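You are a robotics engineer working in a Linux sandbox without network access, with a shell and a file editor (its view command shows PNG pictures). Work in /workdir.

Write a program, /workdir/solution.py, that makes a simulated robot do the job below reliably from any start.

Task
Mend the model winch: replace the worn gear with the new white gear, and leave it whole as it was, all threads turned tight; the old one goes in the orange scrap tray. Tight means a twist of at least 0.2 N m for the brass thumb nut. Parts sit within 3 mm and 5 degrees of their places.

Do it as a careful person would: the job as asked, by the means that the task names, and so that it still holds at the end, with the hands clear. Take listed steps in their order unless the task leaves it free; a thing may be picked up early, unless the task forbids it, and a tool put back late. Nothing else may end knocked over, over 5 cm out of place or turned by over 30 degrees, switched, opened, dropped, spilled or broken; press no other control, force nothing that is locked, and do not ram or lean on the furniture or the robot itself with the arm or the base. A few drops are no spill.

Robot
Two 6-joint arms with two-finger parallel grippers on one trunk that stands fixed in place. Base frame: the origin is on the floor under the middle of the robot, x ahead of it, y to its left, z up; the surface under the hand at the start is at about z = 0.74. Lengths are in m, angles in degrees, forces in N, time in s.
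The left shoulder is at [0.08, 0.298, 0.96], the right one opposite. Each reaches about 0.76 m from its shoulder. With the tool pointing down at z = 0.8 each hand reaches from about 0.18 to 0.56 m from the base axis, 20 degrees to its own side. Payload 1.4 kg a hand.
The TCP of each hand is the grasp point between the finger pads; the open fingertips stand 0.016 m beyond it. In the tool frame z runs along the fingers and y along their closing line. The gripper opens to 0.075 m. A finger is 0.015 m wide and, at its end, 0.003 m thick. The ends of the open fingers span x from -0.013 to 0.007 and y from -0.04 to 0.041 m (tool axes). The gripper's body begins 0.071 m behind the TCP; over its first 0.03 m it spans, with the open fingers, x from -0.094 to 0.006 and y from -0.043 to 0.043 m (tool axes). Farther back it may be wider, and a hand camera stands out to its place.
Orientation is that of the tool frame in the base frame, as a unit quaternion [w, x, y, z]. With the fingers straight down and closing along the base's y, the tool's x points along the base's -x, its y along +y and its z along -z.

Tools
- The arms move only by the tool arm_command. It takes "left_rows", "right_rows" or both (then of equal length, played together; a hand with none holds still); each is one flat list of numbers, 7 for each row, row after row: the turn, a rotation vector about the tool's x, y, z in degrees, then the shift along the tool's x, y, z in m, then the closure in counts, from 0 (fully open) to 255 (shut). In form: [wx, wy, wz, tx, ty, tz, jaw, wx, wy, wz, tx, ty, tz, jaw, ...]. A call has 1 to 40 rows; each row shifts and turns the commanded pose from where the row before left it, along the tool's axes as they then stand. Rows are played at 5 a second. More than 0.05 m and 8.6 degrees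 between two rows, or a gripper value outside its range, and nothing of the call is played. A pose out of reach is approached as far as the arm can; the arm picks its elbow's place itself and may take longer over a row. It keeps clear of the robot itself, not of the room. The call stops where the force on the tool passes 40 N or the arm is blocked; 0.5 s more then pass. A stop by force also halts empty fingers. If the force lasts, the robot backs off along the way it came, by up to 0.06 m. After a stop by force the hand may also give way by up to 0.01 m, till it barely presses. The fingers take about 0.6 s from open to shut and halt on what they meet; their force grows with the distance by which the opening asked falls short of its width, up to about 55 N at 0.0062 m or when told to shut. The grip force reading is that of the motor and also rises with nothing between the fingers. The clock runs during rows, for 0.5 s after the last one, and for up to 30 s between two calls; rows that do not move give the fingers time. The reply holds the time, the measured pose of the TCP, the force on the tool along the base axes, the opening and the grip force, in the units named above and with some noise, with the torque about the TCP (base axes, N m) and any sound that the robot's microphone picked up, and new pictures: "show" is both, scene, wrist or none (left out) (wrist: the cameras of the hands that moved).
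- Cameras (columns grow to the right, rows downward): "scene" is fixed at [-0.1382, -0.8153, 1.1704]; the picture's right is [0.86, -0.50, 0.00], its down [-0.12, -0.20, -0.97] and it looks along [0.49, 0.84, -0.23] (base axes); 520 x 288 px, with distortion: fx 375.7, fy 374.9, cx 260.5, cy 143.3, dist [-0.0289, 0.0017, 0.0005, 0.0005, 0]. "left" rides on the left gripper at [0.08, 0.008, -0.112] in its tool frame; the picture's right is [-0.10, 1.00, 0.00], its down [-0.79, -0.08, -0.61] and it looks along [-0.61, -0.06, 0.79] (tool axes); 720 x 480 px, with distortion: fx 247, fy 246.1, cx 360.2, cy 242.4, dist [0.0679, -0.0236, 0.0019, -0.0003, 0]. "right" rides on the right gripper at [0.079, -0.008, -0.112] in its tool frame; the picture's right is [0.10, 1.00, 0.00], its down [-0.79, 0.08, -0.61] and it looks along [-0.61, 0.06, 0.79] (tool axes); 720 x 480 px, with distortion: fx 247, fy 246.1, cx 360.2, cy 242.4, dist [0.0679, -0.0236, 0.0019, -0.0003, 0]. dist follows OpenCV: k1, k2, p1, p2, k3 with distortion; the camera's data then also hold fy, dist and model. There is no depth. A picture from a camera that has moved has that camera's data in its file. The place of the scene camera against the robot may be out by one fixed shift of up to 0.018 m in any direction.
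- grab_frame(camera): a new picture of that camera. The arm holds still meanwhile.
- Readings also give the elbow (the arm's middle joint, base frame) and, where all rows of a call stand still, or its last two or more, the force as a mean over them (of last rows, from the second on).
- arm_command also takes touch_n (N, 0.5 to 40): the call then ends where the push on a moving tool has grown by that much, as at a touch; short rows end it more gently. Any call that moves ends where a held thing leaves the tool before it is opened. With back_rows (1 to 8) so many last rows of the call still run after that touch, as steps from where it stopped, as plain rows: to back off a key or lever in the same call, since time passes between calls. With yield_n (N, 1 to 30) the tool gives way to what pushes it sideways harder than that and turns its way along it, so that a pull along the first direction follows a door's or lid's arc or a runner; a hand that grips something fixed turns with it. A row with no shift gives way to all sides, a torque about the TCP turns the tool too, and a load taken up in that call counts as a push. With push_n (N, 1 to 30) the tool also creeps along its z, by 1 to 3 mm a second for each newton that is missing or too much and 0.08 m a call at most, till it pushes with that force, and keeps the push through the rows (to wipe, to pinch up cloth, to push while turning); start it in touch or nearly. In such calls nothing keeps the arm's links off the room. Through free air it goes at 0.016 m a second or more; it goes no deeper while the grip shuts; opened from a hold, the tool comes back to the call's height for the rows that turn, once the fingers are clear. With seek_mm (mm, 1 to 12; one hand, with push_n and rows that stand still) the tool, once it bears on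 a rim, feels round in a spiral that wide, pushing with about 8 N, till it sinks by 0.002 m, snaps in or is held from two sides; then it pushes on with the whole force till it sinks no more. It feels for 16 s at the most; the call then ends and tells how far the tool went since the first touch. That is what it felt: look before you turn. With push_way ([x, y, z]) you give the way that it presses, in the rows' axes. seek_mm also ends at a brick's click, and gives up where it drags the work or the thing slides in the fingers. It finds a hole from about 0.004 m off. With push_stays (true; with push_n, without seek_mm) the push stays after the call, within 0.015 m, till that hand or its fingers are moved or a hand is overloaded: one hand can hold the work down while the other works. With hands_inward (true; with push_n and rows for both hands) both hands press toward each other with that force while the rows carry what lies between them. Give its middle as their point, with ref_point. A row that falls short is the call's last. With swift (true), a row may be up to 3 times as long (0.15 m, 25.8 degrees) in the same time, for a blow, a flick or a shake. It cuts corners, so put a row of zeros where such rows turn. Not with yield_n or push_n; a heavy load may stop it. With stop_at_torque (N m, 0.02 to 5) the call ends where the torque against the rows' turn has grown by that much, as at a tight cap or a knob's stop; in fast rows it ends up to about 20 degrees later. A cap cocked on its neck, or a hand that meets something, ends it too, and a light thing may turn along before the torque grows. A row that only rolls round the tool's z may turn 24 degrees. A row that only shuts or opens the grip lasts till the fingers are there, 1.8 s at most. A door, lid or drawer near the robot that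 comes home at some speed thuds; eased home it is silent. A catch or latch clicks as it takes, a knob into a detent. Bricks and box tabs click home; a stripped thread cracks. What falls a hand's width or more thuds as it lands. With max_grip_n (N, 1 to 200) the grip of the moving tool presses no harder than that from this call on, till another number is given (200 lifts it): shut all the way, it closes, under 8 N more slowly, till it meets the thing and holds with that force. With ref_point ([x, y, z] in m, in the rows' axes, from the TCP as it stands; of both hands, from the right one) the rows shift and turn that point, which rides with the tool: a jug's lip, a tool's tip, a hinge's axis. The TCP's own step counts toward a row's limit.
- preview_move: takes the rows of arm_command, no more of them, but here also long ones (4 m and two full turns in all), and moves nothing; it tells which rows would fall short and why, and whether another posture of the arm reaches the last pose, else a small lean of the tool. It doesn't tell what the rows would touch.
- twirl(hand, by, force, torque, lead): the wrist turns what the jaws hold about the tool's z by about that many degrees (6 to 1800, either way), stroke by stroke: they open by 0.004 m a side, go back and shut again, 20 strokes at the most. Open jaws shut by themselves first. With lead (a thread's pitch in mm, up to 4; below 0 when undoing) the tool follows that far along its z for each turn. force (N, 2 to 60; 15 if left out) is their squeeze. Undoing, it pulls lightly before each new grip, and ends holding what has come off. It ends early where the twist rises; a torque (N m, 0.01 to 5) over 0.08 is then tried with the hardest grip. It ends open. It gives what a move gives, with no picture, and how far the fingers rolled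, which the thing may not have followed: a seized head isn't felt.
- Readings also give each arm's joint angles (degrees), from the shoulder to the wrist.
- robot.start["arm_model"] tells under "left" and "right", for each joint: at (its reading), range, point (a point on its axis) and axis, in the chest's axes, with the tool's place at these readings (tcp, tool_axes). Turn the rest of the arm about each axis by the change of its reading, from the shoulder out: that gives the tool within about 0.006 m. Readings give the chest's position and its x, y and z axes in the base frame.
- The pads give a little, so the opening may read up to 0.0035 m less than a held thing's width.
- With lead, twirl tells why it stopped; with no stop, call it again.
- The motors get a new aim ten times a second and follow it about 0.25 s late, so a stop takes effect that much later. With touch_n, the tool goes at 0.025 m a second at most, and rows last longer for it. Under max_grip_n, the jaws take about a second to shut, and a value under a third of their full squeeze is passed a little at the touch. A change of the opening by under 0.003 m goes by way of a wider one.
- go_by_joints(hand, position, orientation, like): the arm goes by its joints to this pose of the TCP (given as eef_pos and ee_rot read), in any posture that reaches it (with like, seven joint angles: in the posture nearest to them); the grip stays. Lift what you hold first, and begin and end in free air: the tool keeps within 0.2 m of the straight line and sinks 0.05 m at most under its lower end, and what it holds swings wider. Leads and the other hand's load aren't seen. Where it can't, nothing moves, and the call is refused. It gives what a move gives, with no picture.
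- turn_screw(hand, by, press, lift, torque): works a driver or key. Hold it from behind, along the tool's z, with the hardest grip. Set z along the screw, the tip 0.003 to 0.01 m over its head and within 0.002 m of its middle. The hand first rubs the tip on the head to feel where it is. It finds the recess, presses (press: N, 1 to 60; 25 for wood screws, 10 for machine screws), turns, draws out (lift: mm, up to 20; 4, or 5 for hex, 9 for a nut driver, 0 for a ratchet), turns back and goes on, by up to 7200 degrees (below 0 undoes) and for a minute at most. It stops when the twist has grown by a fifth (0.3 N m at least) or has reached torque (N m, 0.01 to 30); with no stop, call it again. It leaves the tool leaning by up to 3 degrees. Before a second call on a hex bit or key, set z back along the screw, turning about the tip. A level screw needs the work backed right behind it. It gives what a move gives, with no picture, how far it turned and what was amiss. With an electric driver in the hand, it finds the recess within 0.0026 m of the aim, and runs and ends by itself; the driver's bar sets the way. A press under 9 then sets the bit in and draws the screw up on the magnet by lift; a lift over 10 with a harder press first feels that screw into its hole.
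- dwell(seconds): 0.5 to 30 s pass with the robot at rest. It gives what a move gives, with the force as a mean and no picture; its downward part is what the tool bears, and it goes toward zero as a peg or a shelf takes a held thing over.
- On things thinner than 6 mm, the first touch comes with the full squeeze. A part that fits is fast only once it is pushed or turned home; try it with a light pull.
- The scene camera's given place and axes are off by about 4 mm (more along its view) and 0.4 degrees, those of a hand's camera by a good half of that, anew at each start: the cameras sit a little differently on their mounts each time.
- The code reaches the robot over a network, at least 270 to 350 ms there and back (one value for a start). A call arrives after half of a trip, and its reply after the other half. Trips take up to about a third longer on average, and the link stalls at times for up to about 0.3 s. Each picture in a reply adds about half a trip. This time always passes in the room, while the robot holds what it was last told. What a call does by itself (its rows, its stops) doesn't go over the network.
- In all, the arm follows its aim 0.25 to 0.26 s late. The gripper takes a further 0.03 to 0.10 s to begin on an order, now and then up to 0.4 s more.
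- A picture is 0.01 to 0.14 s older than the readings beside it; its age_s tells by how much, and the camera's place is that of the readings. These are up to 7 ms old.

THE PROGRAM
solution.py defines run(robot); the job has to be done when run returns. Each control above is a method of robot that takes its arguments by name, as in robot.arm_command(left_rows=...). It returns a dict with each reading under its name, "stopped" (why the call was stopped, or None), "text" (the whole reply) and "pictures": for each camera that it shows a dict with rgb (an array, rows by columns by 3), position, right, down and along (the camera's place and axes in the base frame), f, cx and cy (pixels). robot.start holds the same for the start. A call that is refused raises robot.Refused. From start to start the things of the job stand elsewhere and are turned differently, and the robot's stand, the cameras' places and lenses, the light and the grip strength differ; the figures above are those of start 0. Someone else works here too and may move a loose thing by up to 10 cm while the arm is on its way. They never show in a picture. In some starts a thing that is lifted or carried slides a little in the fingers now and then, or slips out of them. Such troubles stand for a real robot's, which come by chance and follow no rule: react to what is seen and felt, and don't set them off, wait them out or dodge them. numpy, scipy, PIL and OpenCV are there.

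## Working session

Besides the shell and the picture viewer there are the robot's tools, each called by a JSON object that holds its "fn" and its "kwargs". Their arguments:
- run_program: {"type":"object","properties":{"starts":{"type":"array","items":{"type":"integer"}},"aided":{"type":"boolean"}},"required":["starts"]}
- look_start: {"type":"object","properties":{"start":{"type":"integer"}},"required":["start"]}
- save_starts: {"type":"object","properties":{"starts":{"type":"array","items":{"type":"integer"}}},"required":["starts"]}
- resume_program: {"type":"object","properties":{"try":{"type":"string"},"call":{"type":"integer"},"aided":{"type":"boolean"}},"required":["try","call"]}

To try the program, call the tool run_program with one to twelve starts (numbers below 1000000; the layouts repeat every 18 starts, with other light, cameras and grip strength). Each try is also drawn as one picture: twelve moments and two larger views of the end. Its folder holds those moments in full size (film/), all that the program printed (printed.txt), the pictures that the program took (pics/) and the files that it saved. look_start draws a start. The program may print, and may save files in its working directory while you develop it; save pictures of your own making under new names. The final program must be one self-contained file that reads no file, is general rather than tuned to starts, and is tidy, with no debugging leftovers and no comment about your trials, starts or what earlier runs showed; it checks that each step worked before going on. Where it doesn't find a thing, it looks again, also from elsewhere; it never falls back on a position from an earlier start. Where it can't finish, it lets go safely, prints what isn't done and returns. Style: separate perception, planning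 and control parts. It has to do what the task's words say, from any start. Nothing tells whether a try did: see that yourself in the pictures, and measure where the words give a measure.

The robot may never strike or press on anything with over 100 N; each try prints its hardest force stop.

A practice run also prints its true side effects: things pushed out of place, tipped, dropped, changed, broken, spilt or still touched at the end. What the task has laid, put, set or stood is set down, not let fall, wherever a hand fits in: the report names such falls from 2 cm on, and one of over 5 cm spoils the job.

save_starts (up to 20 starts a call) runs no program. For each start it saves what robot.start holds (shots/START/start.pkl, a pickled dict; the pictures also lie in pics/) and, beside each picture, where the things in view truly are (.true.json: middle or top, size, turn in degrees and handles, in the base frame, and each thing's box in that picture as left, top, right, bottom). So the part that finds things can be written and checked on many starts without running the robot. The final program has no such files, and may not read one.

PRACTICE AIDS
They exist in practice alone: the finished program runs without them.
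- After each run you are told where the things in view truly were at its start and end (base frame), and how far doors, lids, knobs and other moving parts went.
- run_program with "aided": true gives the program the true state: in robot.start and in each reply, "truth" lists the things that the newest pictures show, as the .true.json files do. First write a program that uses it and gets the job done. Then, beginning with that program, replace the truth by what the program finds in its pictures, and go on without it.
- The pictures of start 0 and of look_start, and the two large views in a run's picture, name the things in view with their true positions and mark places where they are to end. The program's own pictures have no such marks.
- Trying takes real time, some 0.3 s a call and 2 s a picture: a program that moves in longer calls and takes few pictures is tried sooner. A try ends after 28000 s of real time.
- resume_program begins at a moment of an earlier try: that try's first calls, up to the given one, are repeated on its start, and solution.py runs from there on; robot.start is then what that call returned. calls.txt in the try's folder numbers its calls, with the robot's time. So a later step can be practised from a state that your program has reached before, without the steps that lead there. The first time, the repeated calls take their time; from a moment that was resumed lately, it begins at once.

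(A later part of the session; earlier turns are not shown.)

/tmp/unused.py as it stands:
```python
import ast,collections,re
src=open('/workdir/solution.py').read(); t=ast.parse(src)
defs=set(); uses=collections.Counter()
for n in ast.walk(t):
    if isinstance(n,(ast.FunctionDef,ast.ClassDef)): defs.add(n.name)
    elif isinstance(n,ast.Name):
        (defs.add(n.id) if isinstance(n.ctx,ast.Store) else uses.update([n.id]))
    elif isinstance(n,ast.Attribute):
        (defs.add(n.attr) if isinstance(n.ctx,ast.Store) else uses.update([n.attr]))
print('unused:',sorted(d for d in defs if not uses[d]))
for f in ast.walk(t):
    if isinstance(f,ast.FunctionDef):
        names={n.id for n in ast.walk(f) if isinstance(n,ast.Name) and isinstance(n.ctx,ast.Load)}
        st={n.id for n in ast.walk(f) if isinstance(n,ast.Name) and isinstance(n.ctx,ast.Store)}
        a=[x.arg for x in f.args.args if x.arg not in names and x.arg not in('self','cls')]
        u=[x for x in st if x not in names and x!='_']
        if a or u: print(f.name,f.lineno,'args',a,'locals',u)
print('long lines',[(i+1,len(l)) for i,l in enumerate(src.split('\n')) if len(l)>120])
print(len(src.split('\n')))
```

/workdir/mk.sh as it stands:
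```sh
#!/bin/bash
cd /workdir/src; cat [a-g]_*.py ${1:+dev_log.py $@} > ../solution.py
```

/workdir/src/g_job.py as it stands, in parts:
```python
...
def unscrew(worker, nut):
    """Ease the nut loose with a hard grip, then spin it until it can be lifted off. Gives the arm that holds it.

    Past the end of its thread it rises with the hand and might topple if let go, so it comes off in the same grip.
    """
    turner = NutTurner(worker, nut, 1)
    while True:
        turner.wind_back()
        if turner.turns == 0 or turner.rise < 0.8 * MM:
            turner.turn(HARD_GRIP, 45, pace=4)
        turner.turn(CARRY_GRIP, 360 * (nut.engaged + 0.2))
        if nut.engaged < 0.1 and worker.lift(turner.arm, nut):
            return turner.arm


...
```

{"fn": "run_program", "kwargs": {"starts": [127,148,22,25,35,13,40,45], "aided": true}}

```text
start 127: the program ran to its end; ended at 367 s after 153 calls; force stops 0; side effects: none; picture: runs/035_start127/film.png
truly, at the start (base frame, m): white gear middle [0.349, 0.123, 0.765], turned 104.0 degrees; winch drum middle [0.48, 0.118, 0.798], turned -90.0 degrees; bearing bar middle [0.48, 0.135, 0.823], turned -90.0 degrees; brass thumb nut middle [0.48, 0.197, 0.834], turned -90.0 degrees; brass thumb nut middle [0.48, 0.073, 0.834], turned -90.0 degrees; worn gear middle [0.48, 0.151, 0.789], turned -90.0 degrees; orange scrap tray top [0.47, -0.043, 0.757], turned -80.0 degrees; winch repair board middle [0.44, 0.135, 0.75], turned -90.0 degrees; winch housing middle [0.48, 0.135, 0.796], turned -90.0 degrees; orange scrap tray middle [0.47, -0.043, 0.763], turned -80.0 degrees; folded club t-shirt middle [0.44, -0.263, 0.771], turned -89.0 degrees; folded club t-shirt middle [0.448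, -0.258, 0.75], turned -91.0 degrees
truly, at the end (base frame, m): white gear middle [0.349, 0.123, 0.765], turned 104.0 degrees; winch drum middle [0.479, 0.118, 0.798], turned -90.0 degrees; bearing bar middle [0.479, 0.134, 0.823], turned -90.0 degrees; brass thumb nut middle [0.447, 0.262, 0.76], turned -14.0 degrees; brass thumb nut middle [0.389, 0.04, 0.76], turned -127.0 degrees; worn gear middle [0.479, 0.151, 0.789], turned -90.0 degrees; orange scrap tray top [0.47, -0.043, 0.757], turned -80.0 degrees; folded club t-shirt middle [0.44, -0.263, 0.771], turned -89.0 degrees; folded club t-shirt middle [0.448, -0.258, 0.75], turned -91.0 degrees; winch repair board middle [0.44, 0.135, 0.75], turned -90.0 degrees
Done: the winch is whole, with the white gear in it, and the worn gear lies in the tray.
calls 153 robot time 366.5 real 602 cpu 12

start 148: the program ran to its end; ended at 517 s after 223 calls; force stops 0; side effects: none; picture: runs/035_start148/film.png
truly, at the start (base frame, m): white gear middle [0.443, 0.06, 0.765], turned -81.0 degrees; winch drum middle [0.53, 0.119, 0.798], turned -90.0 degrees; bearing bar middle [0.53, 0.135, 0.823], turned -90.0 degrees; brass thumb nut middle [0.53, 0.197, 0.834], turned -90.0 degrees; brass thumb nut middle [0.53, 0.073, 0.834], turned -90.0 degrees; worn gear middle [0.53, 0.152, 0.789], turned -90.0 degrees; orange scrap tray top [0.545, -0.065, 0.757], turned -90.0 degrees; orange scrap tray middle [0.545, -0.065, 0.763], turned -90.0 degrees; folded club t-shirt middle [0.49, -0.263, 0.771], turned -89.0 degrees; winch repair board middle [0.49, 0.135, 0.75], turned -90.0 degrees; folded club t-shirt middle [0.498, -0.258, 0.75], turned -91.0 degrees; winch housing middle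 [0.53, 0.135, 0.796], turned -90.0 degrees
truly, at the end (base frame, m): white gear middle [0.443, 0.06, 0.765], turned -81.0 degrees; winch drum middle [0.53, 0.118, 0.798], turned -90.0 degrees; bearing bar middle [0.53, 0.135, 0.823], turned -90.0 degrees; brass thumb nut middle [0.494, 0.264, 0.76], turned -108.0 degrees; brass thumb nut middle [0.463, 0.001, 0.76], turned -59.0 degrees; worn gear middle [0.53, 0.151, 0.789], turned -90.0 degrees; orange scrap tray top [0.545, -0.065, 0.757], turned -90.0 degrees; folded club t-shirt middle [0.49, -0.263, 0.771], turned -89.0 degrees; folded club t-shirt middle [0.498, -0.258, 0.75], turned -91.0 degrees
TROUBLE 218 the second thumb nut slipped in the fingers
Once more, as the second thumb nut slipped in the fingers.
Done: the winch is whole, with the white gear in it, and the worn gear lies in the tray.
calls 223 robot time 517.1 real 797 cpu 13

start 22: the program ran to its end; ended at 533 s after 241 calls; force stops 0; side effects: none; picture: runs/035_start22/film.png
truly, at the start (base frame, m): white gear middle [0.443, 0.06, 0.765], turned -81.0 degrees; winch drum middle [0.53, 0.118, 0.798], turned -90.0 degrees; bearing bar middle [0.53, 0.135, 0.823], turned -90.0 degrees; brass thumb nut middle [0.53, 0.197, 0.834], turned -90.0 degrees; brass thumb nut middle [0.53, 0.073, 0.834], turned -90.0 degrees; worn gear middle [0.53, 0.151, 0.789], turned -90.0 degrees; orange scrap tray top [0.545, -0.065, 0.757], turned -90.0 degrees; winch repair board middle [0.49, 0.135, 0.75], turned -90.0 degrees; winch housing middle [0.53, 0.135, 0.796], turned -90.0 degrees; orange scrap tray middle [0.545, -0.065, 0.763], turned -90.0 degrees; folded club t-shirt middle [0.49, -0.263, 0.771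], turned -89.0 degrees; folded club t-shirt middle [0.498, -0.258, 0.75], turned -91.0 degrees
truly, at the end (base frame, m): white gear middle [0.443, 0.06, 0.765], turned -81.0 degrees; winch drum middle [0.53, 0.118, 0.798], turned -90.0 degrees; bearing bar middle [0.53, 0.135, 0.823], turned -90.0 degrees; brass thumb nut middle [0.499, 0.262, 0.76], turned -97.0 degrees; brass thumb nut middle [0.463, -0.002, 0.76], turned -79.0 degrees; worn gear middle [0.53, 0.151, 0.789], turned -90.0 degrees; orange scrap tray top [0.545, -0.065, 0.757], turned -90.0 degrees; folded club t-shirt middle [0.49, -0.263, 0.771], turned -89.0 degrees; folded club t-shirt middle [0.498, -0.258, 0.75], turned -91.0 degrees
Done: the winch is whole, with the white gear in it, and the worn gear lies in the tray.
calls 241 robot time 532.6 real 875 cpu 17

start 25: the program ran to its end; ended at 432 s after 177 calls; force stops 0; side effects: none; picture: runs/035_start25/film.png
truly, at the start (base frame, m): white gear middle [0.428, 0.189, 0.765], turned 44.0 degrees; winch drum middle [0.53, 0.169, 0.798], turned -90.0 degrees; bearing bar middle [0.53, 0.185, 0.823], turned -90.0 degrees; brass thumb nut middle [0.53, 0.247, 0.834], turned -90.0 degrees; brass thumb nut middle [0.53, 0.123, 0.834], turned -90.0 degrees; worn gear middle [0.53, 0.202, 0.789], turned -90.0 degrees; orange scrap tray top [0.441, 0.003, 0.757], turned -153.0 degrees; orange scrap tray middle [0.441, 0.003, 0.763], turned -153.0 degrees; winch repair board middle [0.49, 0.185, 0.75], turned -90.0 degrees; winch housing middle [0.53, 0.185, 0.796], turned -90.0 degrees; folded club t-shirt middle [0.49, -0.213, 0.771], turned -89.0 degrees; folded club t-shirt middle [0.498, -0.208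, 0.75], turned -91.0 degrees
truly, at the end (base frame, m): white gear middle [0.428, 0.189, 0.765], turned 44.0 degrees; winch drum middle [0.53, 0.168, 0.798], turned -90.0 degrees; bearing bar middle [0.53, 0.185, 0.823], turned -90.0 degrees; brass thumb nut middle [0.495, 0.314, 0.76], turned -103.0 degrees; brass thumb nut middle [0.423, 0.09, 0.76], turned -102.0 degrees; worn gear middle [0.529, 0.201, 0.789], turned -90.0 degrees; orange scrap tray top [0.441, 0.003, 0.757], turned -153.0 degrees; folded club t-shirt middle [0.49, -0.213, 0.771], turned -89.0 degrees; folded club t-shirt middle [0.498, -0.208, 0.75], turned -91.0 degrees; winch repair board middle [0.49, 0.185, 0.75], turned -90.0 degrees
Done: the winch is whole, with the white gear in it, and the worn gear lies in the tray.
calls 177 robot time 431.9 real 718 cpu 11

start 35: the program ran to its end; ended at 428 s after 174 calls; force stops 0; side effects: none; picture: runs/035_start35/film.png
truly, at the start (base frame, m): white gear middle [0.345, -0.242, 0.765], turned -97.0 degrees; winch drum middle [0.48, -0.032, 0.798], turned -90.0 degrees; bearing bar middle [0.48, -0.015, 0.823], turned -90.0 degrees; brass thumb nut middle [0.48, 0.047, 0.834], turned -90.0 degrees; brass thumb nut middle [0.48, -0.077, 0.834], turned -90.0 degrees; worn gear middle [0.48, 0.001, 0.789], turned -90.0 degrees; orange scrap tray top [0.495, -0.215, 0.757], turned -90.0 degrees; orange scrap tray middle [0.495, -0.215, 0.763], turned -90.0 degrees; folded club t-shirt middle [0.44, -0.413, 0.771], turned -89.0 degrees; folded club t-shirt middle [0.448, -0.408, 0.75], turned -91.0 degrees; winch repair board middle [0.44, -0.015, 0.75], turned -90.0 degrees; winch housing middle [0.48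, -0.015, 0.796], turned -90.0 degrees
truly, at the end (base frame, m): white gear middle [0.345, -0.242, 0.765], turned -97.0 degrees; winch drum middle [0.48, -0.032, 0.798], turned -90.0 degrees; bearing bar middle [0.48, -0.016, 0.823], turned -90.0 degrees; brass thumb nut middle [0.423, 0.114, 0.76], turned -93.0 degrees; brass thumb nut middle [0.411, -0.14, 0.76], turned -141.0 degrees; worn gear middle [0.48, 0.001, 0.789], turned -90.0 degrees; orange scrap tray top [0.495, -0.215, 0.757], turned -90.0 degrees; folded club t-shirt middle [0.44, -0.413, 0.771], turned -89.0 degrees; folded club t-shirt middle [0.448, -0.408, 0.75], turned -91.0 degrees; orange scrap tray middle [0.495, -0.215, 0.763], turned -90.0 degrees
truly, parts that move: brown carton back bottom flap turns from 90 (shut) to 0 (open) degrees: 0 at the start, 0 to 0 on the way, 0 at the end; brown carton right bottom flap turns from 90 (shut) to 0 (open) degrees: -0 at the start, -0 to -0 on the way, -0 at the end; brown carton back wall turns from 90 (shut) to 0 (open) degrees: 178 at the start, 178 to 178 on the way, 178 at the end
TROUBLE 170 the second thumb nut slipped in the fingers
Once more, as the second thumb nut slipped in the fingers.
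Done: the winch is whole, with the white gear in it, and the worn gear lies in the tray.
calls 174 robot time 428.3 real 744 cpu 12

start 13: the program ran to its end; ended at 321 s after 131 calls; force stops 0; side effects: none; picture: runs/035_start13/film.png
truly, at the start (base frame, m): white gear middle [0.302, -0.021, 0.765], turned -62.0 degrees; winch drum middle [0.43, -0.032, 0.798], turned -90.0 degrees; bearing bar middle [0.43, -0.015, 0.823], turned -90.0 degrees; brass thumb nut middle [0.43, 0.047, 0.834], turned -90.0 degrees; brass thumb nut middle [0.43, -0.077, 0.834], turned -90.0 degrees; worn gear middle [0.43, 0.001, 0.789], turned -90.0 degrees; orange scrap tray top [0.288, -0.178, 0.757], turned 66.0 degrees; orange scrap tray middle [0.288, -0.178, 0.763], turned 66.0 degrees; winch housing middle [0.43, -0.015, 0.796], turned -90.0 degrees; winch repair board middle [0.39, -0.015, 0.75], turned -90.0 degrees; folded club t-shirt middle [0.39, -0.413, 0.771], turned -89.0 degrees; folded club t-shirt middle [0.398, -0.408, 0.75], turned -91.0 degrees; teal club t-shirt middle [0.704, -0.207, 0.775], its own corners (two of the hem, then the upper outer ends) [[0.73, -0.25, 0.741], [0.693, -0.21, 0.741], [0.729, -0.097, 0.741], [0.738, -0.177, 0.741]], the middle of its top edge [0.723, -0.183, 0.806], 16% lying open
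truly, at the end (base frame, m): white gear middle [0.302, -0.021, 0.765], turned -62.0 degrees; winch drum middle [0.43, -0.032, 0.798], turned -90.0 degrees; bearing bar middle [0.429, -0.015, 0.823], turned -90.0 degrees; brass thumb nut middle [0.395, 0.113, 0.76], turned 16.0 degrees; brass thumb nut middle [0.388, -0.15, 0.76], turned -106.0 degrees; worn gear middle [0.429, 0.001, 0.789], turned -90.0 degrees; orange scrap tray top [0.288, -0.178, 0.757], turned 66.0 degrees; folded club t-shirt middle [0.39, -0.413, 0.771], turned -89.0 degrees; folded club t-shirt middle [0.398, -0.408, 0.75], turned -91.0 degrees; orange scrap tray middle [0.288, -0.178, 0.763], turned 66.0 degrees
Done: the winch is whole, with the white gear in it, and the worn gear lies in the tray.
calls 131 robot time 321.0 real 518 cpu 11

start 40: the program ran to its end; ended at 550 s after 251 calls; force stops 0; side effects: none; picture: runs/035_start40/film.png
truly, at the start (base frame, m): white gear middle [0.443, 0.06, 0.765], turned -81.0 degrees; winch drum middle [0.53, 0.119, 0.798], turned -90.0 degrees; bearing bar middle [0.53, 0.135, 0.823], turned -90.0 degrees; brass thumb nut middle [0.53, 0.197, 0.834], turned -90.0 degrees; brass thumb nut middle [0.53, 0.073, 0.834], turned -90.0 degrees; worn gear middle [0.53, 0.152, 0.789], turned -90.0 degrees; orange scrap tray top [0.545, -0.065, 0.757], turned -90.0 degrees; winch repair board middle [0.49, 0.135, 0.75], turned -90.0 degrees; winch housing middle [0.53, 0.135, 0.796], turned -90.0 degrees; orange scrap tray middle [0.545, -0.065, 0.763], turned -90.0 degrees; folded club t-shirt middle [0.49, -0.263, 0.771], turned -89.0 degrees; folded club t-shirt middle [0.498, -0.258, 0.75], turned -91.0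 degrees
truly, at the end (base frame, m): white gear middle [0.443, 0.06, 0.765], turned -81.0 degrees; winch drum middle [0.529, 0.119, 0.798], turned -90.0 degrees; bearing bar middle [0.53, 0.135, 0.823], turned -90.0 degrees; brass thumb nut middle [0.493, 0.264, 0.76], turned -13.0 degrees; brass thumb nut middle [0.463, 0.001, 0.76], turned -80.0 degrees; worn gear middle [0.53, 0.151, 0.789], turned -90.0 degrees; orange scrap tray top [0.545, -0.065, 0.757], turned -90.0 degrees; folded club t-shirt middle [0.49, -0.263, 0.771], turned -89.0 degrees; folded club t-shirt middle [0.498, -0.258, 0.75], turned -91.0 degrees
Done: the winch is whole, with the white gear in it, and the worn gear lies in the tray.
calls 251 robot time 549.9 real 870 cpu 15

start 45: the program ran to its end; ended at 330 s after 117 calls; force stops 0; side effects: none; picture: runs/035_start45/film.png
truly, at the start (base frame, m): white gear middle [0.358, 0.054, 0.765], turned -19.0 degrees; winch drum middle [0.48, 0.118, 0.798], turned -90.0 degrees; bearing bar middle [0.48, 0.135, 0.823], turned -90.0 degrees; brass thumb nut middle [0.48, 0.197, 0.834], turned -90.0 degrees; brass thumb nut middle [0.48, 0.073, 0.834], turned -90.0 degrees; worn gear middle [0.48, 0.151, 0.789], turned -90.0 degrees; orange scrap tray top [0.528, -0.01, 0.757], turned -179.0 degrees; winch repair board middle [0.44, 0.135, 0.75], turned -90.0 degrees; winch housing middle [0.48, 0.135, 0.796], turned -90.0 degrees; folded club t-shirt middle [0.44, -0.263, 0.771], turned -89.0 degrees; folded club t-shirt middle [0.448, -0.258, 0.75], turned -91.0 degrees; orange scrap tray middle [0.528, -0.01, 0.763], turned -179.0 degrees; winch leaflet middle [0.751, 0.296, 0.873], turned -86.0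 degrees
truly, at the end (base frame, m): white gear middle [0.358, 0.054, 0.765], turned -19.0 degrees; winch drum middle [0.479, 0.119, 0.798], turned -90.0 degrees; bearing bar middle [0.479, 0.135, 0.823], turned -90.0 degrees; brass thumb nut middle [0.447, 0.263, 0.76], turned -12.0 degrees; brass thumb nut middle [0.412, 0.009, 0.76], turned -130.0 degrees; worn gear middle [0.479, 0.152, 0.789], turned -90.0 degrees; orange scrap tray top [0.528, -0.01, 0.757], turned -179.0 degrees; folded club t-shirt middle [0.44, -0.263, 0.771], turned -89.0 degrees; folded club t-shirt middle [0.448, -0.258, 0.75], turned -91.0 degrees; winch repair board middle [0.44, 0.135, 0.75], turned -90.0 degrees; winch housing middle [0.479, 0.135, 0.796], turned -90.0 degrees
Done: the winch is whole, with the white gear in it, and the worn gear lies in the tray.
calls 117 robot time 329.7 real 581 cpu 10
```

```bash
cd /workdir; for s in 148 35; do awk '/ lift second/{p=1} p' runs/035_start$s/trace.txt | cut -c1-230; echo; done; grep -h -A1 " lift " runs/035_*/trace.txt | grep -E "^[0-9]+ [0-9]+s (= )?lift" | cut -c1-80 | paste - - 
```

```text
200 471s lift second thumb nut engaged 0.00
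201 472s  look l (-7.2 -67.4 96.6) y35 t31 gap 24.5 F[0.1, -0.6, 1.6] M0.00 fit 117/153  jump 5.2mm 0.7d
201 472s  = measure True second (-0.1 -62.2 79.6) y0.0 t0.0 true(0 -62 80 y-100 t0) 44/51
202 474s  look l (-7.2 -67.7 97.0) y35 t31 gap 24.5 F[-1.3, 0.9, -3.7] M-0.01 fit 121/155  jump 0.9mm 0.1d second (-0.2 -62.4 79.9) y0.1 t0.4 true(0 -62 81 y-100 t0) 44/51 43/51 46/52
203 476s  look l (-7.1 -68.0 97.4) y35 t30 gap 24.5 F[-1.8, 1.3, -6.0] M0.00 fit 124/155  jump 0.6mm 0.1d second (-0.2 -62.7 80.3) y0.2 t0.9 true(0 -62 81 y-100 t0) 44/51 42/52 46/52
204 479s = lift False
208 484s look l (-0.4 -53.0 98.7) y-85 t32 gap 44.9 F[-2.7, 1.9, -0.3] M0.00 fit 153/165  jump 0.2mm 0.2d
208 484s = measure True second (-0.2 -62.1 80.4) y-0.1 t0.0 true(0 -62 80 y-100 t0) 60/81
208 484s = align [0.58 2.05 0.37] of [1.8 2.1 3. ]
209 489s = turn (30, np.float64(72.00000000000044)) turns 6.20 rise 6.0 l (-9.0 -58.9 96.3) y-13 t32 gap 24.7 F[-1.3, 1.1, -0.2] M-0.03
209 489s lift second thumb nut engaged 0.00
210 490s  look l (-9.5 -60.2 97.0) y-14 t32 gap 24.7 F[-0.1, -0.4, -0.5] M-0.01 fit 100/111  jump 2.9mm 0.7d
210 490s  = measure True second (-0.2 -62.1 80.5) y-0.1 t0.0 true(-1 -62 81 y-29 t1) 37/51
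211 492s  look l (-9.7 -60.0 100.4) y-14 t32 gap 24.7 F[0.0, -1.6, -1.0] M-0.02 fit 97/109  jump 0.6mm 0.2d second (-0.5 -61.9 83.8) y0.0 t0.5 true(-1 -62 85 y-29 t1) 38/51 37/52 39/52
214 495s  look l (-10.0 -59.7 110.7) y-14 t32 gap 24.7 F[-1.2, -0.4, -0.8] M-0.02 fit 92/103  jump 0.3mm 0.1d second (-0.9 -61.6 94.2) y-0.0 t0.4 true(-1 -62 95 y-29 t1) 39/51 37/52 40/52
214 495s = lift True
214 495s set_down second thumb nut
214 495s  travel left (-74.1 -128.7 16.5) y-44 t32
216 499s   look l (-74.1 -126.8 102.5) y-43 t31 gap 24.7 F[3.8, -1.7, -0.9] M-0.04 fit 70/78  jump 1.3mm 0.5d second (-67.3 -133.0 85.8) y-29.7 t1.1 true(-67 -132 86 y-59 t2) 34/51 34/52 37/50
216 499s  = measure True white  (-87.5 -74.9 0.0) y8.5 t0.0 true(-87 -75 0 y-81 t0) 64/64
216 499s  = measure True scrap  (17.3 -202.6 0.0) y90.4 t0.0 true(15 -200 0 y-90 t0) 22/43
218 503s  TROUBLE the second thumb nut slipped in the fingers
218 503s free_hands 
219 504s find second thumb nut
219 504s  travel left (-69.0 -132.3 97.0) y-37 t15
222 510s   look l (-71.1 -132.9 96.6) y-37 t16 gap 75.0 F[-1.3, 0.1, -0.4] M0.00 fit 87/96  jump 2.2mm 0.4d
222 510s  = measure False second (-64.9 -135.3 0.0) y-29.8 t0.0 true(-67 -134 0 y-59 t0) 8/81
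222 510s  = measure True second (-67.1 -134.3 0.0) y-29.8 t0.0 true(-67 -134 0 y-59 t0) 66/80

161 401s lift second thumb nut engaged 0.00
162 402s  look r (2.4 -65.8 99.7) y122 t9 gap 24.9 F[0.4, 0.5, 2.0] M-0.01 fit 143/162  jump 1.3mm 0.6d
162 402s  = measure True second (-0.1 -62.1 79.5) y-0.1 t0.0 true(0 -63 81 y-16 t1) 38/51
163 405s  look r (2.3 -65.9 106.3) y121 t9 gap 24.9 F[-0.2, 0.5, 0.3] M0.05 fit 143/162  jump 0.7mm 0.1d second (-0.2 -62.2 86.1) y-0.4 t0.2 true(0 -63 87 y-17 t1) 39/51 40/50 41/52
166 407s  look r (2.3 -65.7 112.5) y121 t9 gap 24.9 F[0.3, -0.5, -0.1] M-0.02 fit 150/166  jump 0.6mm 0.1d second (-0.3 -62.0 92.3) y-0.3 t0.3 true(0 -62 93 y-17 t1) 39/51 40/51 39/52
166 407s = lift True
166 407s set_down second thumb nut
166 407s  travel right (-71.5 -126.5 20.2) y-8 t9
168 414s   look r (-73.0 -126.0 101.1) y-8 t9 gap 24.9 F[-1.1, -0.6, -1.1] M-0.02 fit 160/185  jump 0.8mm 0.4d second (-68.7 -126.4 80.9) y-129.9 t0.5 true(-70 -126 83 y-146 t1) 42/51 46/50 41/52
168 414s  = measure True white  (-134.4 -228.0 0.0) y5.7 t0.0 true(-135 -227 0 y-97 t0) 111/112
168 414s  = measure True scrap  (17.9 -199.9 0.0) y90.0 t0.0 true(15 -200 0 y-90 t0) 17/35
170 418s  TROUBLE the second thumb nut slipped in the fingers
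170 418s free_hands 
171 419s find second thumb nut
171 419s  travel right (-68.0 -126.3 96.0) y24 t0
173 424s   look r (-61.3 -128.5 99.8) y24 t1 gap 75.3 F[-0.8, 0.1, 0.4] M-0.03 fit 177/187  jump 1.8mm 0.3d
173 424s  = measure False second (-67.1 -125.9 0.0) y-129.9 t0.0 true(-69 -125 0 y-141 t0) 4/36
173 424s  = measure True second (-69.4 -125.1 0.0) y-129.9 t0.0 true(-69 -125 0 y-141 t0) 74/79

53 131s lift first thumb nut engaged 0.00	57 136s = lift True
138 336s lift second thumb nut engaged 0.00	142 341s = lift True
56 146s lift first thumb nut engaged 0.00	60 151s = lift True
116 290s lift second thumb nut engaged 0.00	120 295s = lift True
88 230s lift first thumb nut engaged 0.00	92 235s = lift True
200 471s lift second thumb nut engaged 0.00	204 479s = lift False
209 489s lift second thumb nut engaged 0.00	214 495s = lift True
86 230s lift first thumb nut engaged 0.00	91 236s = lift True
210 475s lift second thumb nut engaged 0.10	214 483s = lift False
218 492s lift second thumb nut engaged 0.00	224 500s = lift True
54 171s lift first thumb nut engaged 0.00	58 176s = lift True
159 402s lift second thumb nut engaged 0.00	164 408s = lift True
77 199s lift first thumb nut engaged 0.00	82 205s = lift True
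161 401s lift second thumb nut engaged 0.00	166 407s = lift True
84 221s lift first thumb nut engaged 0.04	88 229s = lift False
99 246s lift first thumb nut engaged 0.00	104 252s = lift True
220 492s lift second thumb nut engaged 0.10	224 500s = lift False
232 514s lift second thumb nut engaged 0.00	236 520s = lift True
41 118s lift first thumb nut engaged 0.00	46 124s = lift True
100 297s lift second thumb nut engaged 0.00	105 304s = lift True
```

```bash
cd /workdir; ls -d runs/*start35 runs/*start148; grep -H "slipped" runs/0[123]*/printed.txt | grep -v TROUBLE | cut -c6-120; grep -h REPLY runs/035_start35/trace.txt runs/035_start148/trace.txt | cut -c1-300 | tail; sed -n 1,45p src/dev_log.py | head -50
```

```text
runs/028_start148
runs/029_start148
runs/032_start148
runs/033_start148
runs/034_start148
runs/035_start148
runs/035_start35
020_start19/printed.txt:Once more, as the second thumb nut slipped out of the fingers.
020_start30/printed.txt:Once more, as the first thumb nut slipped out of the fingers.
021_start19/printed.txt:Once more, as the second thumb nut slipped out of the fingers.
022_start57/printed.txt:Once more, as the second thumb nut slipped out of the fingers.
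023_start66/printed.txt:Once more, as the bearing bar slipped in the fingers.
023_start66/printed.txt:Once more, as the drum slipped in the fingers.
023_start66/printed.txt:Once more, as the worn gear slipped in the fingers.
023_start66/printed.txt:Once more, as the white gear slipped in the fingers.
023_start66/printed.txt:Once more, as the drum slipped in the fingers.
023_start66/printed.txt:Once more, as the bearing bar slipped in the fingers.
023_start66/printed.txt:Once more, as the bearing bar slipped in the fingers.
023_start66/printed.txt:Once more, as the first thumb nut slipped in the fingers.
023_start66/printed.txt:Once more, as the second thumb nut slipped in the fingers.
023_start67/printed.txt:Once more, as the bearing bar slipped in the fingers.
023_start67/printed.txt:Once more, as the drum slipped in the fingers.
023_start67/printed.txt:Once more, as the worn gear slipped in the fingers.
023_start67/printed.txt:Once more, as the white gear slipped in the fingers.
023_start67/printed.txt:Once more, as the drum slipped in the fingers.
023_start67/printed.txt:Once more, as the bearing bar slipped in the fingers.
023_start67/printed.txt:Once more, as the first thumb nut slipped in the fingers.
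023_start67/printed.txt:Once more, as the second thumb nut slipped in the fingers.
023_start68/printed.txt:Once more, as the bearing bar slipped in the fingers.
023_start68/printed.txt:Once more, as the drum slipped in the fingers.
023_start68/printed.txt:Once more, as the worn gear slipped in the fingers.
023_start68/printed.txt:Once more, as the white gear slipped in the fingers.
023_start68/printed.txt:Once more, as the drum slipped in the fingers.
023_start68/printed.txt:Once more, as the bearing bar slipped in the fingers.
023_start69/printed.txt:Once more, as the first thumb nut slipped in the fingers.
023_start69/printed.txt:Once more, as the bearing bar slipped in the fingers.
023_start69/printed.txt:Once more, as the drum slipped in the fingers.
023_start69/printed.txt:Once more, as the worn gear slipped in the fingers.
023_start69/printed.txt:Once more, as the white gear slipped in the fingers.
023_start69/printed.txt:Once more, as the drum slipped in the fingers.
023_start69/printed.txt:Once more, as the bearing bar slipped in the fingers.
023_start70/printed.txt:Once more, as the bearing bar slipped in the fingers.
023_start70/printed.txt:Once more, as the drum slipped in the fingers.
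023_start70/printed.txt:Once more, as the worn gear slipped in the fingers.
023_start70/printed.txt:Once more, as the white gear slipped in the fingers.
023_start70/printed.txt:Once more, as the drum slipped in the fingers.
023_start70/printed.txt:Once more, as the bearing bar slipped in the fingers.
023_start71/printed.txt:Once more, as the bearing bar slipped in the fingers.
023_start71/printed.txt:Once more, as the drum slipped in the fingers.
023_start71/printed.txt:Once more, as the worn gear slipped in the fingers.
023_start71/printed.txt:Once more, as the white gear slipped in the fingers.
023_start71/printed.txt:Once more, as the drum slipped in the fingers.
023_start76/printed.txt:Once more, as the bearing bar slipped in the fingers.
023_start76/printed.txt:Once more, as the drum slipped in the fingers.
023_start76/printed.txt:Once more, as the worn gear slipped in the fingers.
023_start76/printed.txt:Once more, as the white gear slipped in the fingers.
023_start76/printed.txt:Once more, as the drum slipped in the fingers.
023_start79/printed.txt:Once more, as the first thumb nut slipped in the fingers.
023_start79/printed.txt:Once more, as the bearing bar slipped in the fingers.
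023_start79/printed.txt:Once more, as the drum slipped in the fingers.
023_start79/printed.txt:Once more, as the worn gear slipped in the fingers.
023_start79/printed.txt:Once more, as the white gear slipped in the fingers.
023_start79/printed.txt:Once more, as the drum slipped in the fingers.
023_start79/printed.txt:Once more, as the bearing bar slipped in the fingers.
024_start72/printed.txt:Once more, as the first thumb nut slipped in the fingers.
024_start72/printed.txt:Once more, as the second thumb nut slipped in the fingers.
024_start72/printed.txt:Once more, as the bearing bar slipped in the fingers.
024_start72/printed.txt:Once more, as the drum slipped in the fingers.
024_start72/printed.txt:Once more, as the worn gear slipped in the fingers.
024_start72/printed.txt:Once more, as the white gear slipped in the fingers.
024_start72/printed.txt:Once more, as the drum slipped in the fingers.
024_start72/printed.txt:Once more, as the bearing bar slipped in the fingers.
024_start72/printed.txt:Once more, as the first thumb nut slipped in the fingers.
024_start72/printed.txt:Once more, as the second thumb nut slipped in the fingers.
024_start73/printed.txt:Once more, as the first thumb nut slipped in the fingers.
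024_start73/printed.txt:Once more, as the second thumb nut slipped in the fingers.
024_start73/printed.txt:Once more, as the bearing bar slipped in the fingers.
024_start73/printed.txt:Once more, as the drum slipped in the fingers.
024_start74/printed.txt:Once more, as the first thumb nut slipped in the fingers.
024_start74/printed.txt:Once more, as the second thumb nut slipped in the fingers.
024_start74/printed.txt:Once more, as the bearing bar slipped in the fingers.
024_start74/printed.txt:Once more, as the drum slipped in the fingers.
024_start74/printed.txt:Once more, as the worn gear slipped in the fingers.
024_start74/printed.txt:Once more, as the white gear slipped in the fingers.
024_start74/printed.txt:Once more, as the drum slipped in the fingers.
024_start75/printed.txt:Once more, as the first thumb nut slipped in the fingers.
024_start75/printed.txt:Once more, as the second thumb nut slipped in the fingers.
024_start75/printed.txt:Once more, as the bearing bar slipped in the fingers.
024_start75/printed.txt:Once more, as the drum slipped in the fingers.
024_start75/printed.txt:Once more, as the worn gear slipped in the fingers.
024_start75/printed.txt:Once more, as the white gear slipped in the fingers.
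024_start75/printed.txt:Once more, as the drum slipped in the fingers.
024_start75/printed.txt:Once more, as the bearing bar slipped in the fingers.
024_start75/printed.txt:Once more, as the first thumb nut slipped in the fingers.
024_start77/printed.txt:Once more, as the first thumb nut slipped in the fingers.
024_start77/printed.txt:Once more, as the second thumb nut slipped in the fingers.
024_start77/printed.txt:Once more, as the bearing bar slipped in the fingers.
024_start77/printed.txt:Once more, as the drum slipped in the fingers.
024_start77/printed.txt:Once more, as the worn gear slipped in the fingers.
024_start77/printed.txt:Once more, as the white gear slipped in the fingers.
024_start77/printed.txt:Once more, as the drum slipped in the fingers.
024_start77/printed.txt:Once more, as the bearing bar slipped in the fingers.
024_start77/printed.txt:Once more, as the first thumb nut slipped in the fingers.
024_start77/printed.txt:Once more, as the second thumb nut slipped in the fingers.
024_start78/printed.txt:Once more, as the first thumb nut slipped in the fingers.
024_start78/printed.txt:Once more, as the second thumb nut slipped in the fingers.
024_start78/printed.txt:Once more, as the bearing bar slipped in the fingers.
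024_start78/printed.txt:Once more, as the drum slipped in the fingers.
024_start78/printed.txt:Once more, as the worn gear slipped in the fingers.
024_start78/printed.txt:Once more, as the white gear slipped in the fingers.
024_start78/printed.txt:Once more, as the drum slipped in the fingers.
024_start78/printed.txt:Once more, as the bearing bar slipped in the fingers.
024_start78/printed.txt:Once more, as the first thumb nut slipped in the fingers.
024_start78/printed.txt:Once more, as the second thumb nut slipped in the fingers.
024_start80/printed.txt:Once more, as the first thumb nut slipped in the fingers.
024_start80/printed.txt:Once more, as the second thumb nut slipped in the fingers.
024_start80/printed.txt:Once more, as the bearing bar slipped in the fingers.
024_start80/printed.txt:Once more, as the drum slipped in the fingers.
024_start80/printed.txt:Once more, as the worn gear slipped in the fingers.
024_start82/printed.txt:Once more, as the first thumb nut slipped in the fingers.
024_start82/printed.txt:Once more, as the second thumb nut slipped in the fingers.
024_start82/printed.txt:Once more, as the bearing bar slipped in the fingers.
024_start82/printed.txt:Once more, as the drum slipped in the fingers.
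024_start83/printed.txt:Once more, as the first thumb nut slipped in the fingers.
024_start83/printed.txt:Once more, as the second thumb nut slipped in the fingers.
024_start83/printed.txt:Once more, as the bearing bar slipped in the fingers.
024_start83/printed.txt:Once more, as the drum slipped in the fingers.
024_start84/printed.txt:Once more, as the first thumb nut slipped in the fingers.
024_start84/printed.txt:Once more, as the second thumb nut slipped in the fingers.
024_start84/printed.txt:Once more, as the bearing bar slipped in the fingers.
024_start84/printed.txt:Once more, as the drum slipped in the fingers.
024_start84/printed.txt:Once more, as the worn gear slipped in the fingers.
024_start84/printed.txt:Once more, as the white gear slipped in the fingers.
024_start84/printed.txt:Once more, as the drum slipped in the fingers.
024_start84/printed.txt:Once more, as the bearing bar slipped in the fingers.
024_start84/printed.txt:Once more, as the first thumb nut slipped in the fingers.
024_start85/printed.txt:Once more, as the first thumb nut slipped in the fingers.
024_start85/printed.txt:Once more, as the second thumb nut slipped in the fingers.
024_start85/printed.txt:Once more, as the bearing bar slipped in the fingers.
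024_start85/printed.txt:Once more, as the drum slipped in the fingers.
024_start85/printed.txt:Once more, as the worn gear slipped in the fingers.
024_start89/printed.txt:Once more, as the first thumb nut slipped in the fingers.
024_start89/printed.txt:Once more, as the second thumb nut slipped in the fingers.
024_start89/printed.txt:Once more, as the bearing bar slipped in the fingers.
024_start89/printed.txt:Once more, as the drum slipped in the fingers.
024_start89/printed.txt:Once more, as the worn gear slipped in the fingers.
024_start89/printed.txt:Once more, as the white gear slipped in the fingers.
024_start89/printed.txt:Once more, as the drum slipped in the fingers.
025_start91/printed.txt:Once more, as the first thumb nut slipped in the fingers.
025_start91/printed.txt:Once more, as the first thumb nut slipped in the fingers.
026_start99/printed.txt:Once more, as the first thumb nut slipped in the fingers.
035_start148/printed.txt:Once more, as the second thumb nut slipped in the fingers.
035_start35/printed.txt:Once more, as the second thumb nut slipped in the fingers.
import pickle as _pk, os as _os
np.set_printoptions(precision=2,suppress=True,linewidth=200)
def _pack(r):
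    r=dict(r)
    if r.get('pictures'): r['pictures']={k:({**v,'rgb':cv2.imencode('.png',np.asarray(v['rgb']),[cv2.IMWRITE_PNG_COMPRESSION,1])[1].tobytes()} if not isinstance(v['rgb'],bytes) else v) for k,v in r['pictures'].items()}
    return r
def unpack(r):
    r=dict(r)
    if r.get('pictures'): r['pictures']={k:({**v,'rgb':cv2.imdecode(np.frombuffer(v['rgb'],np.uint8),1)} if isinstance(v['rgb'],bytes) else v) for k,v in r['pictures'].items()}
    return r
def stream(folder):
    with open(folder+'/log.pkl','rb') as f:
        while True:
            try: e=_pk.load(f)
            except (EOFError,_pk.UnpicklingError): return
            if isinstance(e[0],list):
                for x in e[0]: yield ('call',)+x
                for n in e[1]: yield ('note',)+n
            else: yield e
def load(folder):
    E=list(stream(folder));return [e[1:] for e in E if e[0]=='call'],[e[1:] for e in E if e[0]=='note']
class Logged:
    def __init__(s,robot,replay=None,out='log.pkl'):
        s.r=robot;s.Refused=robot.Refused;s.n=0;s.upto=0;s.start=robot.start
        if replay:
            s.old=(e for e in stream('/workdir/runs/'+replay[0]) if e[0]=='call');s.upto=replay[1];s.start=unpack(next(s.old)[3])
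        s.f=open(out,'wb');s.put('call','start',{},_pack(s.start))
    def put(s,*e): _pk.dump(e,s.f);s.f.flush()
    @property
    def live(s): return s.n>=s.upto
    def __getattr__(s,n):
        def g(**k):
            if s.n<s.upto:
                _,name,args,r=next(s.old)
                if name!=n or args.keys()!=k.keys() or any(np.shape(args[x])!=np.shape(k[x]) for x in k): print('REPLAY DIFFERS',s.n+1,name,n)
                k=args
            else: r=getattr(s.r,n)(**k)
            s.n+=1;s.put('call',n,k,_pack(r));return unpack(r)
        return g
    def note(s,*a): s.put('note',s.n,*a)
    def dump(s): s.f.close()
def extra(r): return [l for l in r['text'].split('\n') if not l.startswith(('left_','right_','chest','time_s','left joints','right joints'))]
def truth(r,name):
    T=r.get('truth') or []
    return [(t['centre'],t.get('yaw'),t.get('tilt')) for t in T if t['name']==name and 'centre' in t]
```

```bash
cd /workdir; sed -i 's/nut.engaged < 0.1 and/nut.engaged < 0.05 and/' src/g_job.py; ./mk.sh; python3 /tmp/unused.py; cat /tmp/smoke.py | head -20; diff old/solution_028.py solution.py; cp solution.py old/solution_036.py; cp -r src old/src_036
```

```text
unused: ['_', '__init__']
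likeness 584 args ['light'] locals []
long lines []
1839
import sys,pickle,numpy as np
sys.path.insert(0,'/workdir')
from solution import *
class R:
    class Refused(Exception): pass
r=R(); r.start=pickle.load(open('/workdir/shots/12/start.pkl','rb'))
w=Worker(r); w.get_bearings(); print(list(w.views))
for p in (w.scene.white,w.scene.tray):
    for v in w.views.values():
        l=w.scene.leads(v,p); print(p.name,[np.round(x[:3,3]*1e3) for x in l], w.scene.sight(v,p))
        if l and p.place is None: p.place=l[0]
print(plan_strokes(w.arms,w.scene.nuts[0].place)[1:])
a,t=plan_grip(w.arms,w.scene,w.scene.bar,free_places(w.scene,w.scene.bar)); print(a.hand,len(plan_way(a,w.scene,t)),len(wiggled(t,.002,w.scene.bar)))
v=list(w.views.values())[0]
print(w.scene.review(v,w.scene.bar,w.scene.bar.place), w.scene.measure(v,w.scene.nuts[0]), w.scene.measure(v,w.scene.drum), measure_on_pin(v,w.scene.drum,w.scene.drum.place,[])[1], measure_standing(v,w.scene.white,w.scene.white.place,[])[1])
576a577,580
>     def lose(self):
>         """Note that it has to be looked for."""
>         self.mounted, self.lost = False, True
> 
1152,1155d1155
< class Stuck(Trouble):
<     """A part does not come off its pins."""
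< 
< 
1278c1278
<             part.lost = True
---
>             part.lose()
1492c1492
<         """Grip a part and lift it, off its pins if it is on any. Gives the arm."""
---
>         """Grip a part and lift it. Gives the arm."""
1495a1496
>             part.lose()
1496a1498,1503
>         if not self.lift(arm, part):
>             raise Trouble(f"the {part.name} does not come off")
>         return arm
> 
>     def lift(self, arm, part):
>         """Lift the part that the fingers grip, off its pins if it is on any. Tells whether it came."""
1504,1505c1511,1512
<             self.open_up(arm).mounted = True
<             raise Stuck(f"the {part.name} does not come off")
---
>             arm.let_go().mounted = True
>             return False
1510c1517
<         return arm
---
>         return True
1615c1622
<             part.mounted, part.lost = False, True
---
>             part.lose()
1685a1693
>             self.nut.lose()
1689c1697
<         self.nut.engaged -= undone
---
>         self.nut.engaged = max(self.nut.engaged - undone, 0)
1719c1727,1730
<     """Ease the nut loose with a hard grip, then spin it until it stands on top of its thread, and a little on."""
---
>     """Ease the nut loose with a hard grip, then spin it until it can be lifted off. Gives the arm that holds it.
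> 
>     Past the end of its thread it rises with the hand and might topple if let go, so it comes off in the same grip.
>     """
1721c1732
<     while nut.engaged > -0.5:
---
>     while True:
1725,1727c1736,1738
<         turner.turn(CARRY_GRIP, 360 * max(nut.engaged + 0.6, 0))
<     nut.engaged = 0
<     turner.leave()
---
>         turner.turn(CARRY_GRIP, 360 * (nut.engaged + 0.2))
>         if nut.engaged < 0.05 and worker.lift(turner.arm, nut):
>             return turner.arm
1731,1737c1742,1743
<     if nut.mounted and nut.engaged > 0:
<         unscrew(worker, nut)
<     try:
<         lay_aside(worker, nut)
<     except Stuck:
<         nut.engaged = 1.5
<         raise
---
>     if nut.mounted:
>         worker.set_down(unscrew(worker, nut), lambda: free_places(worker.scene, nut))
```

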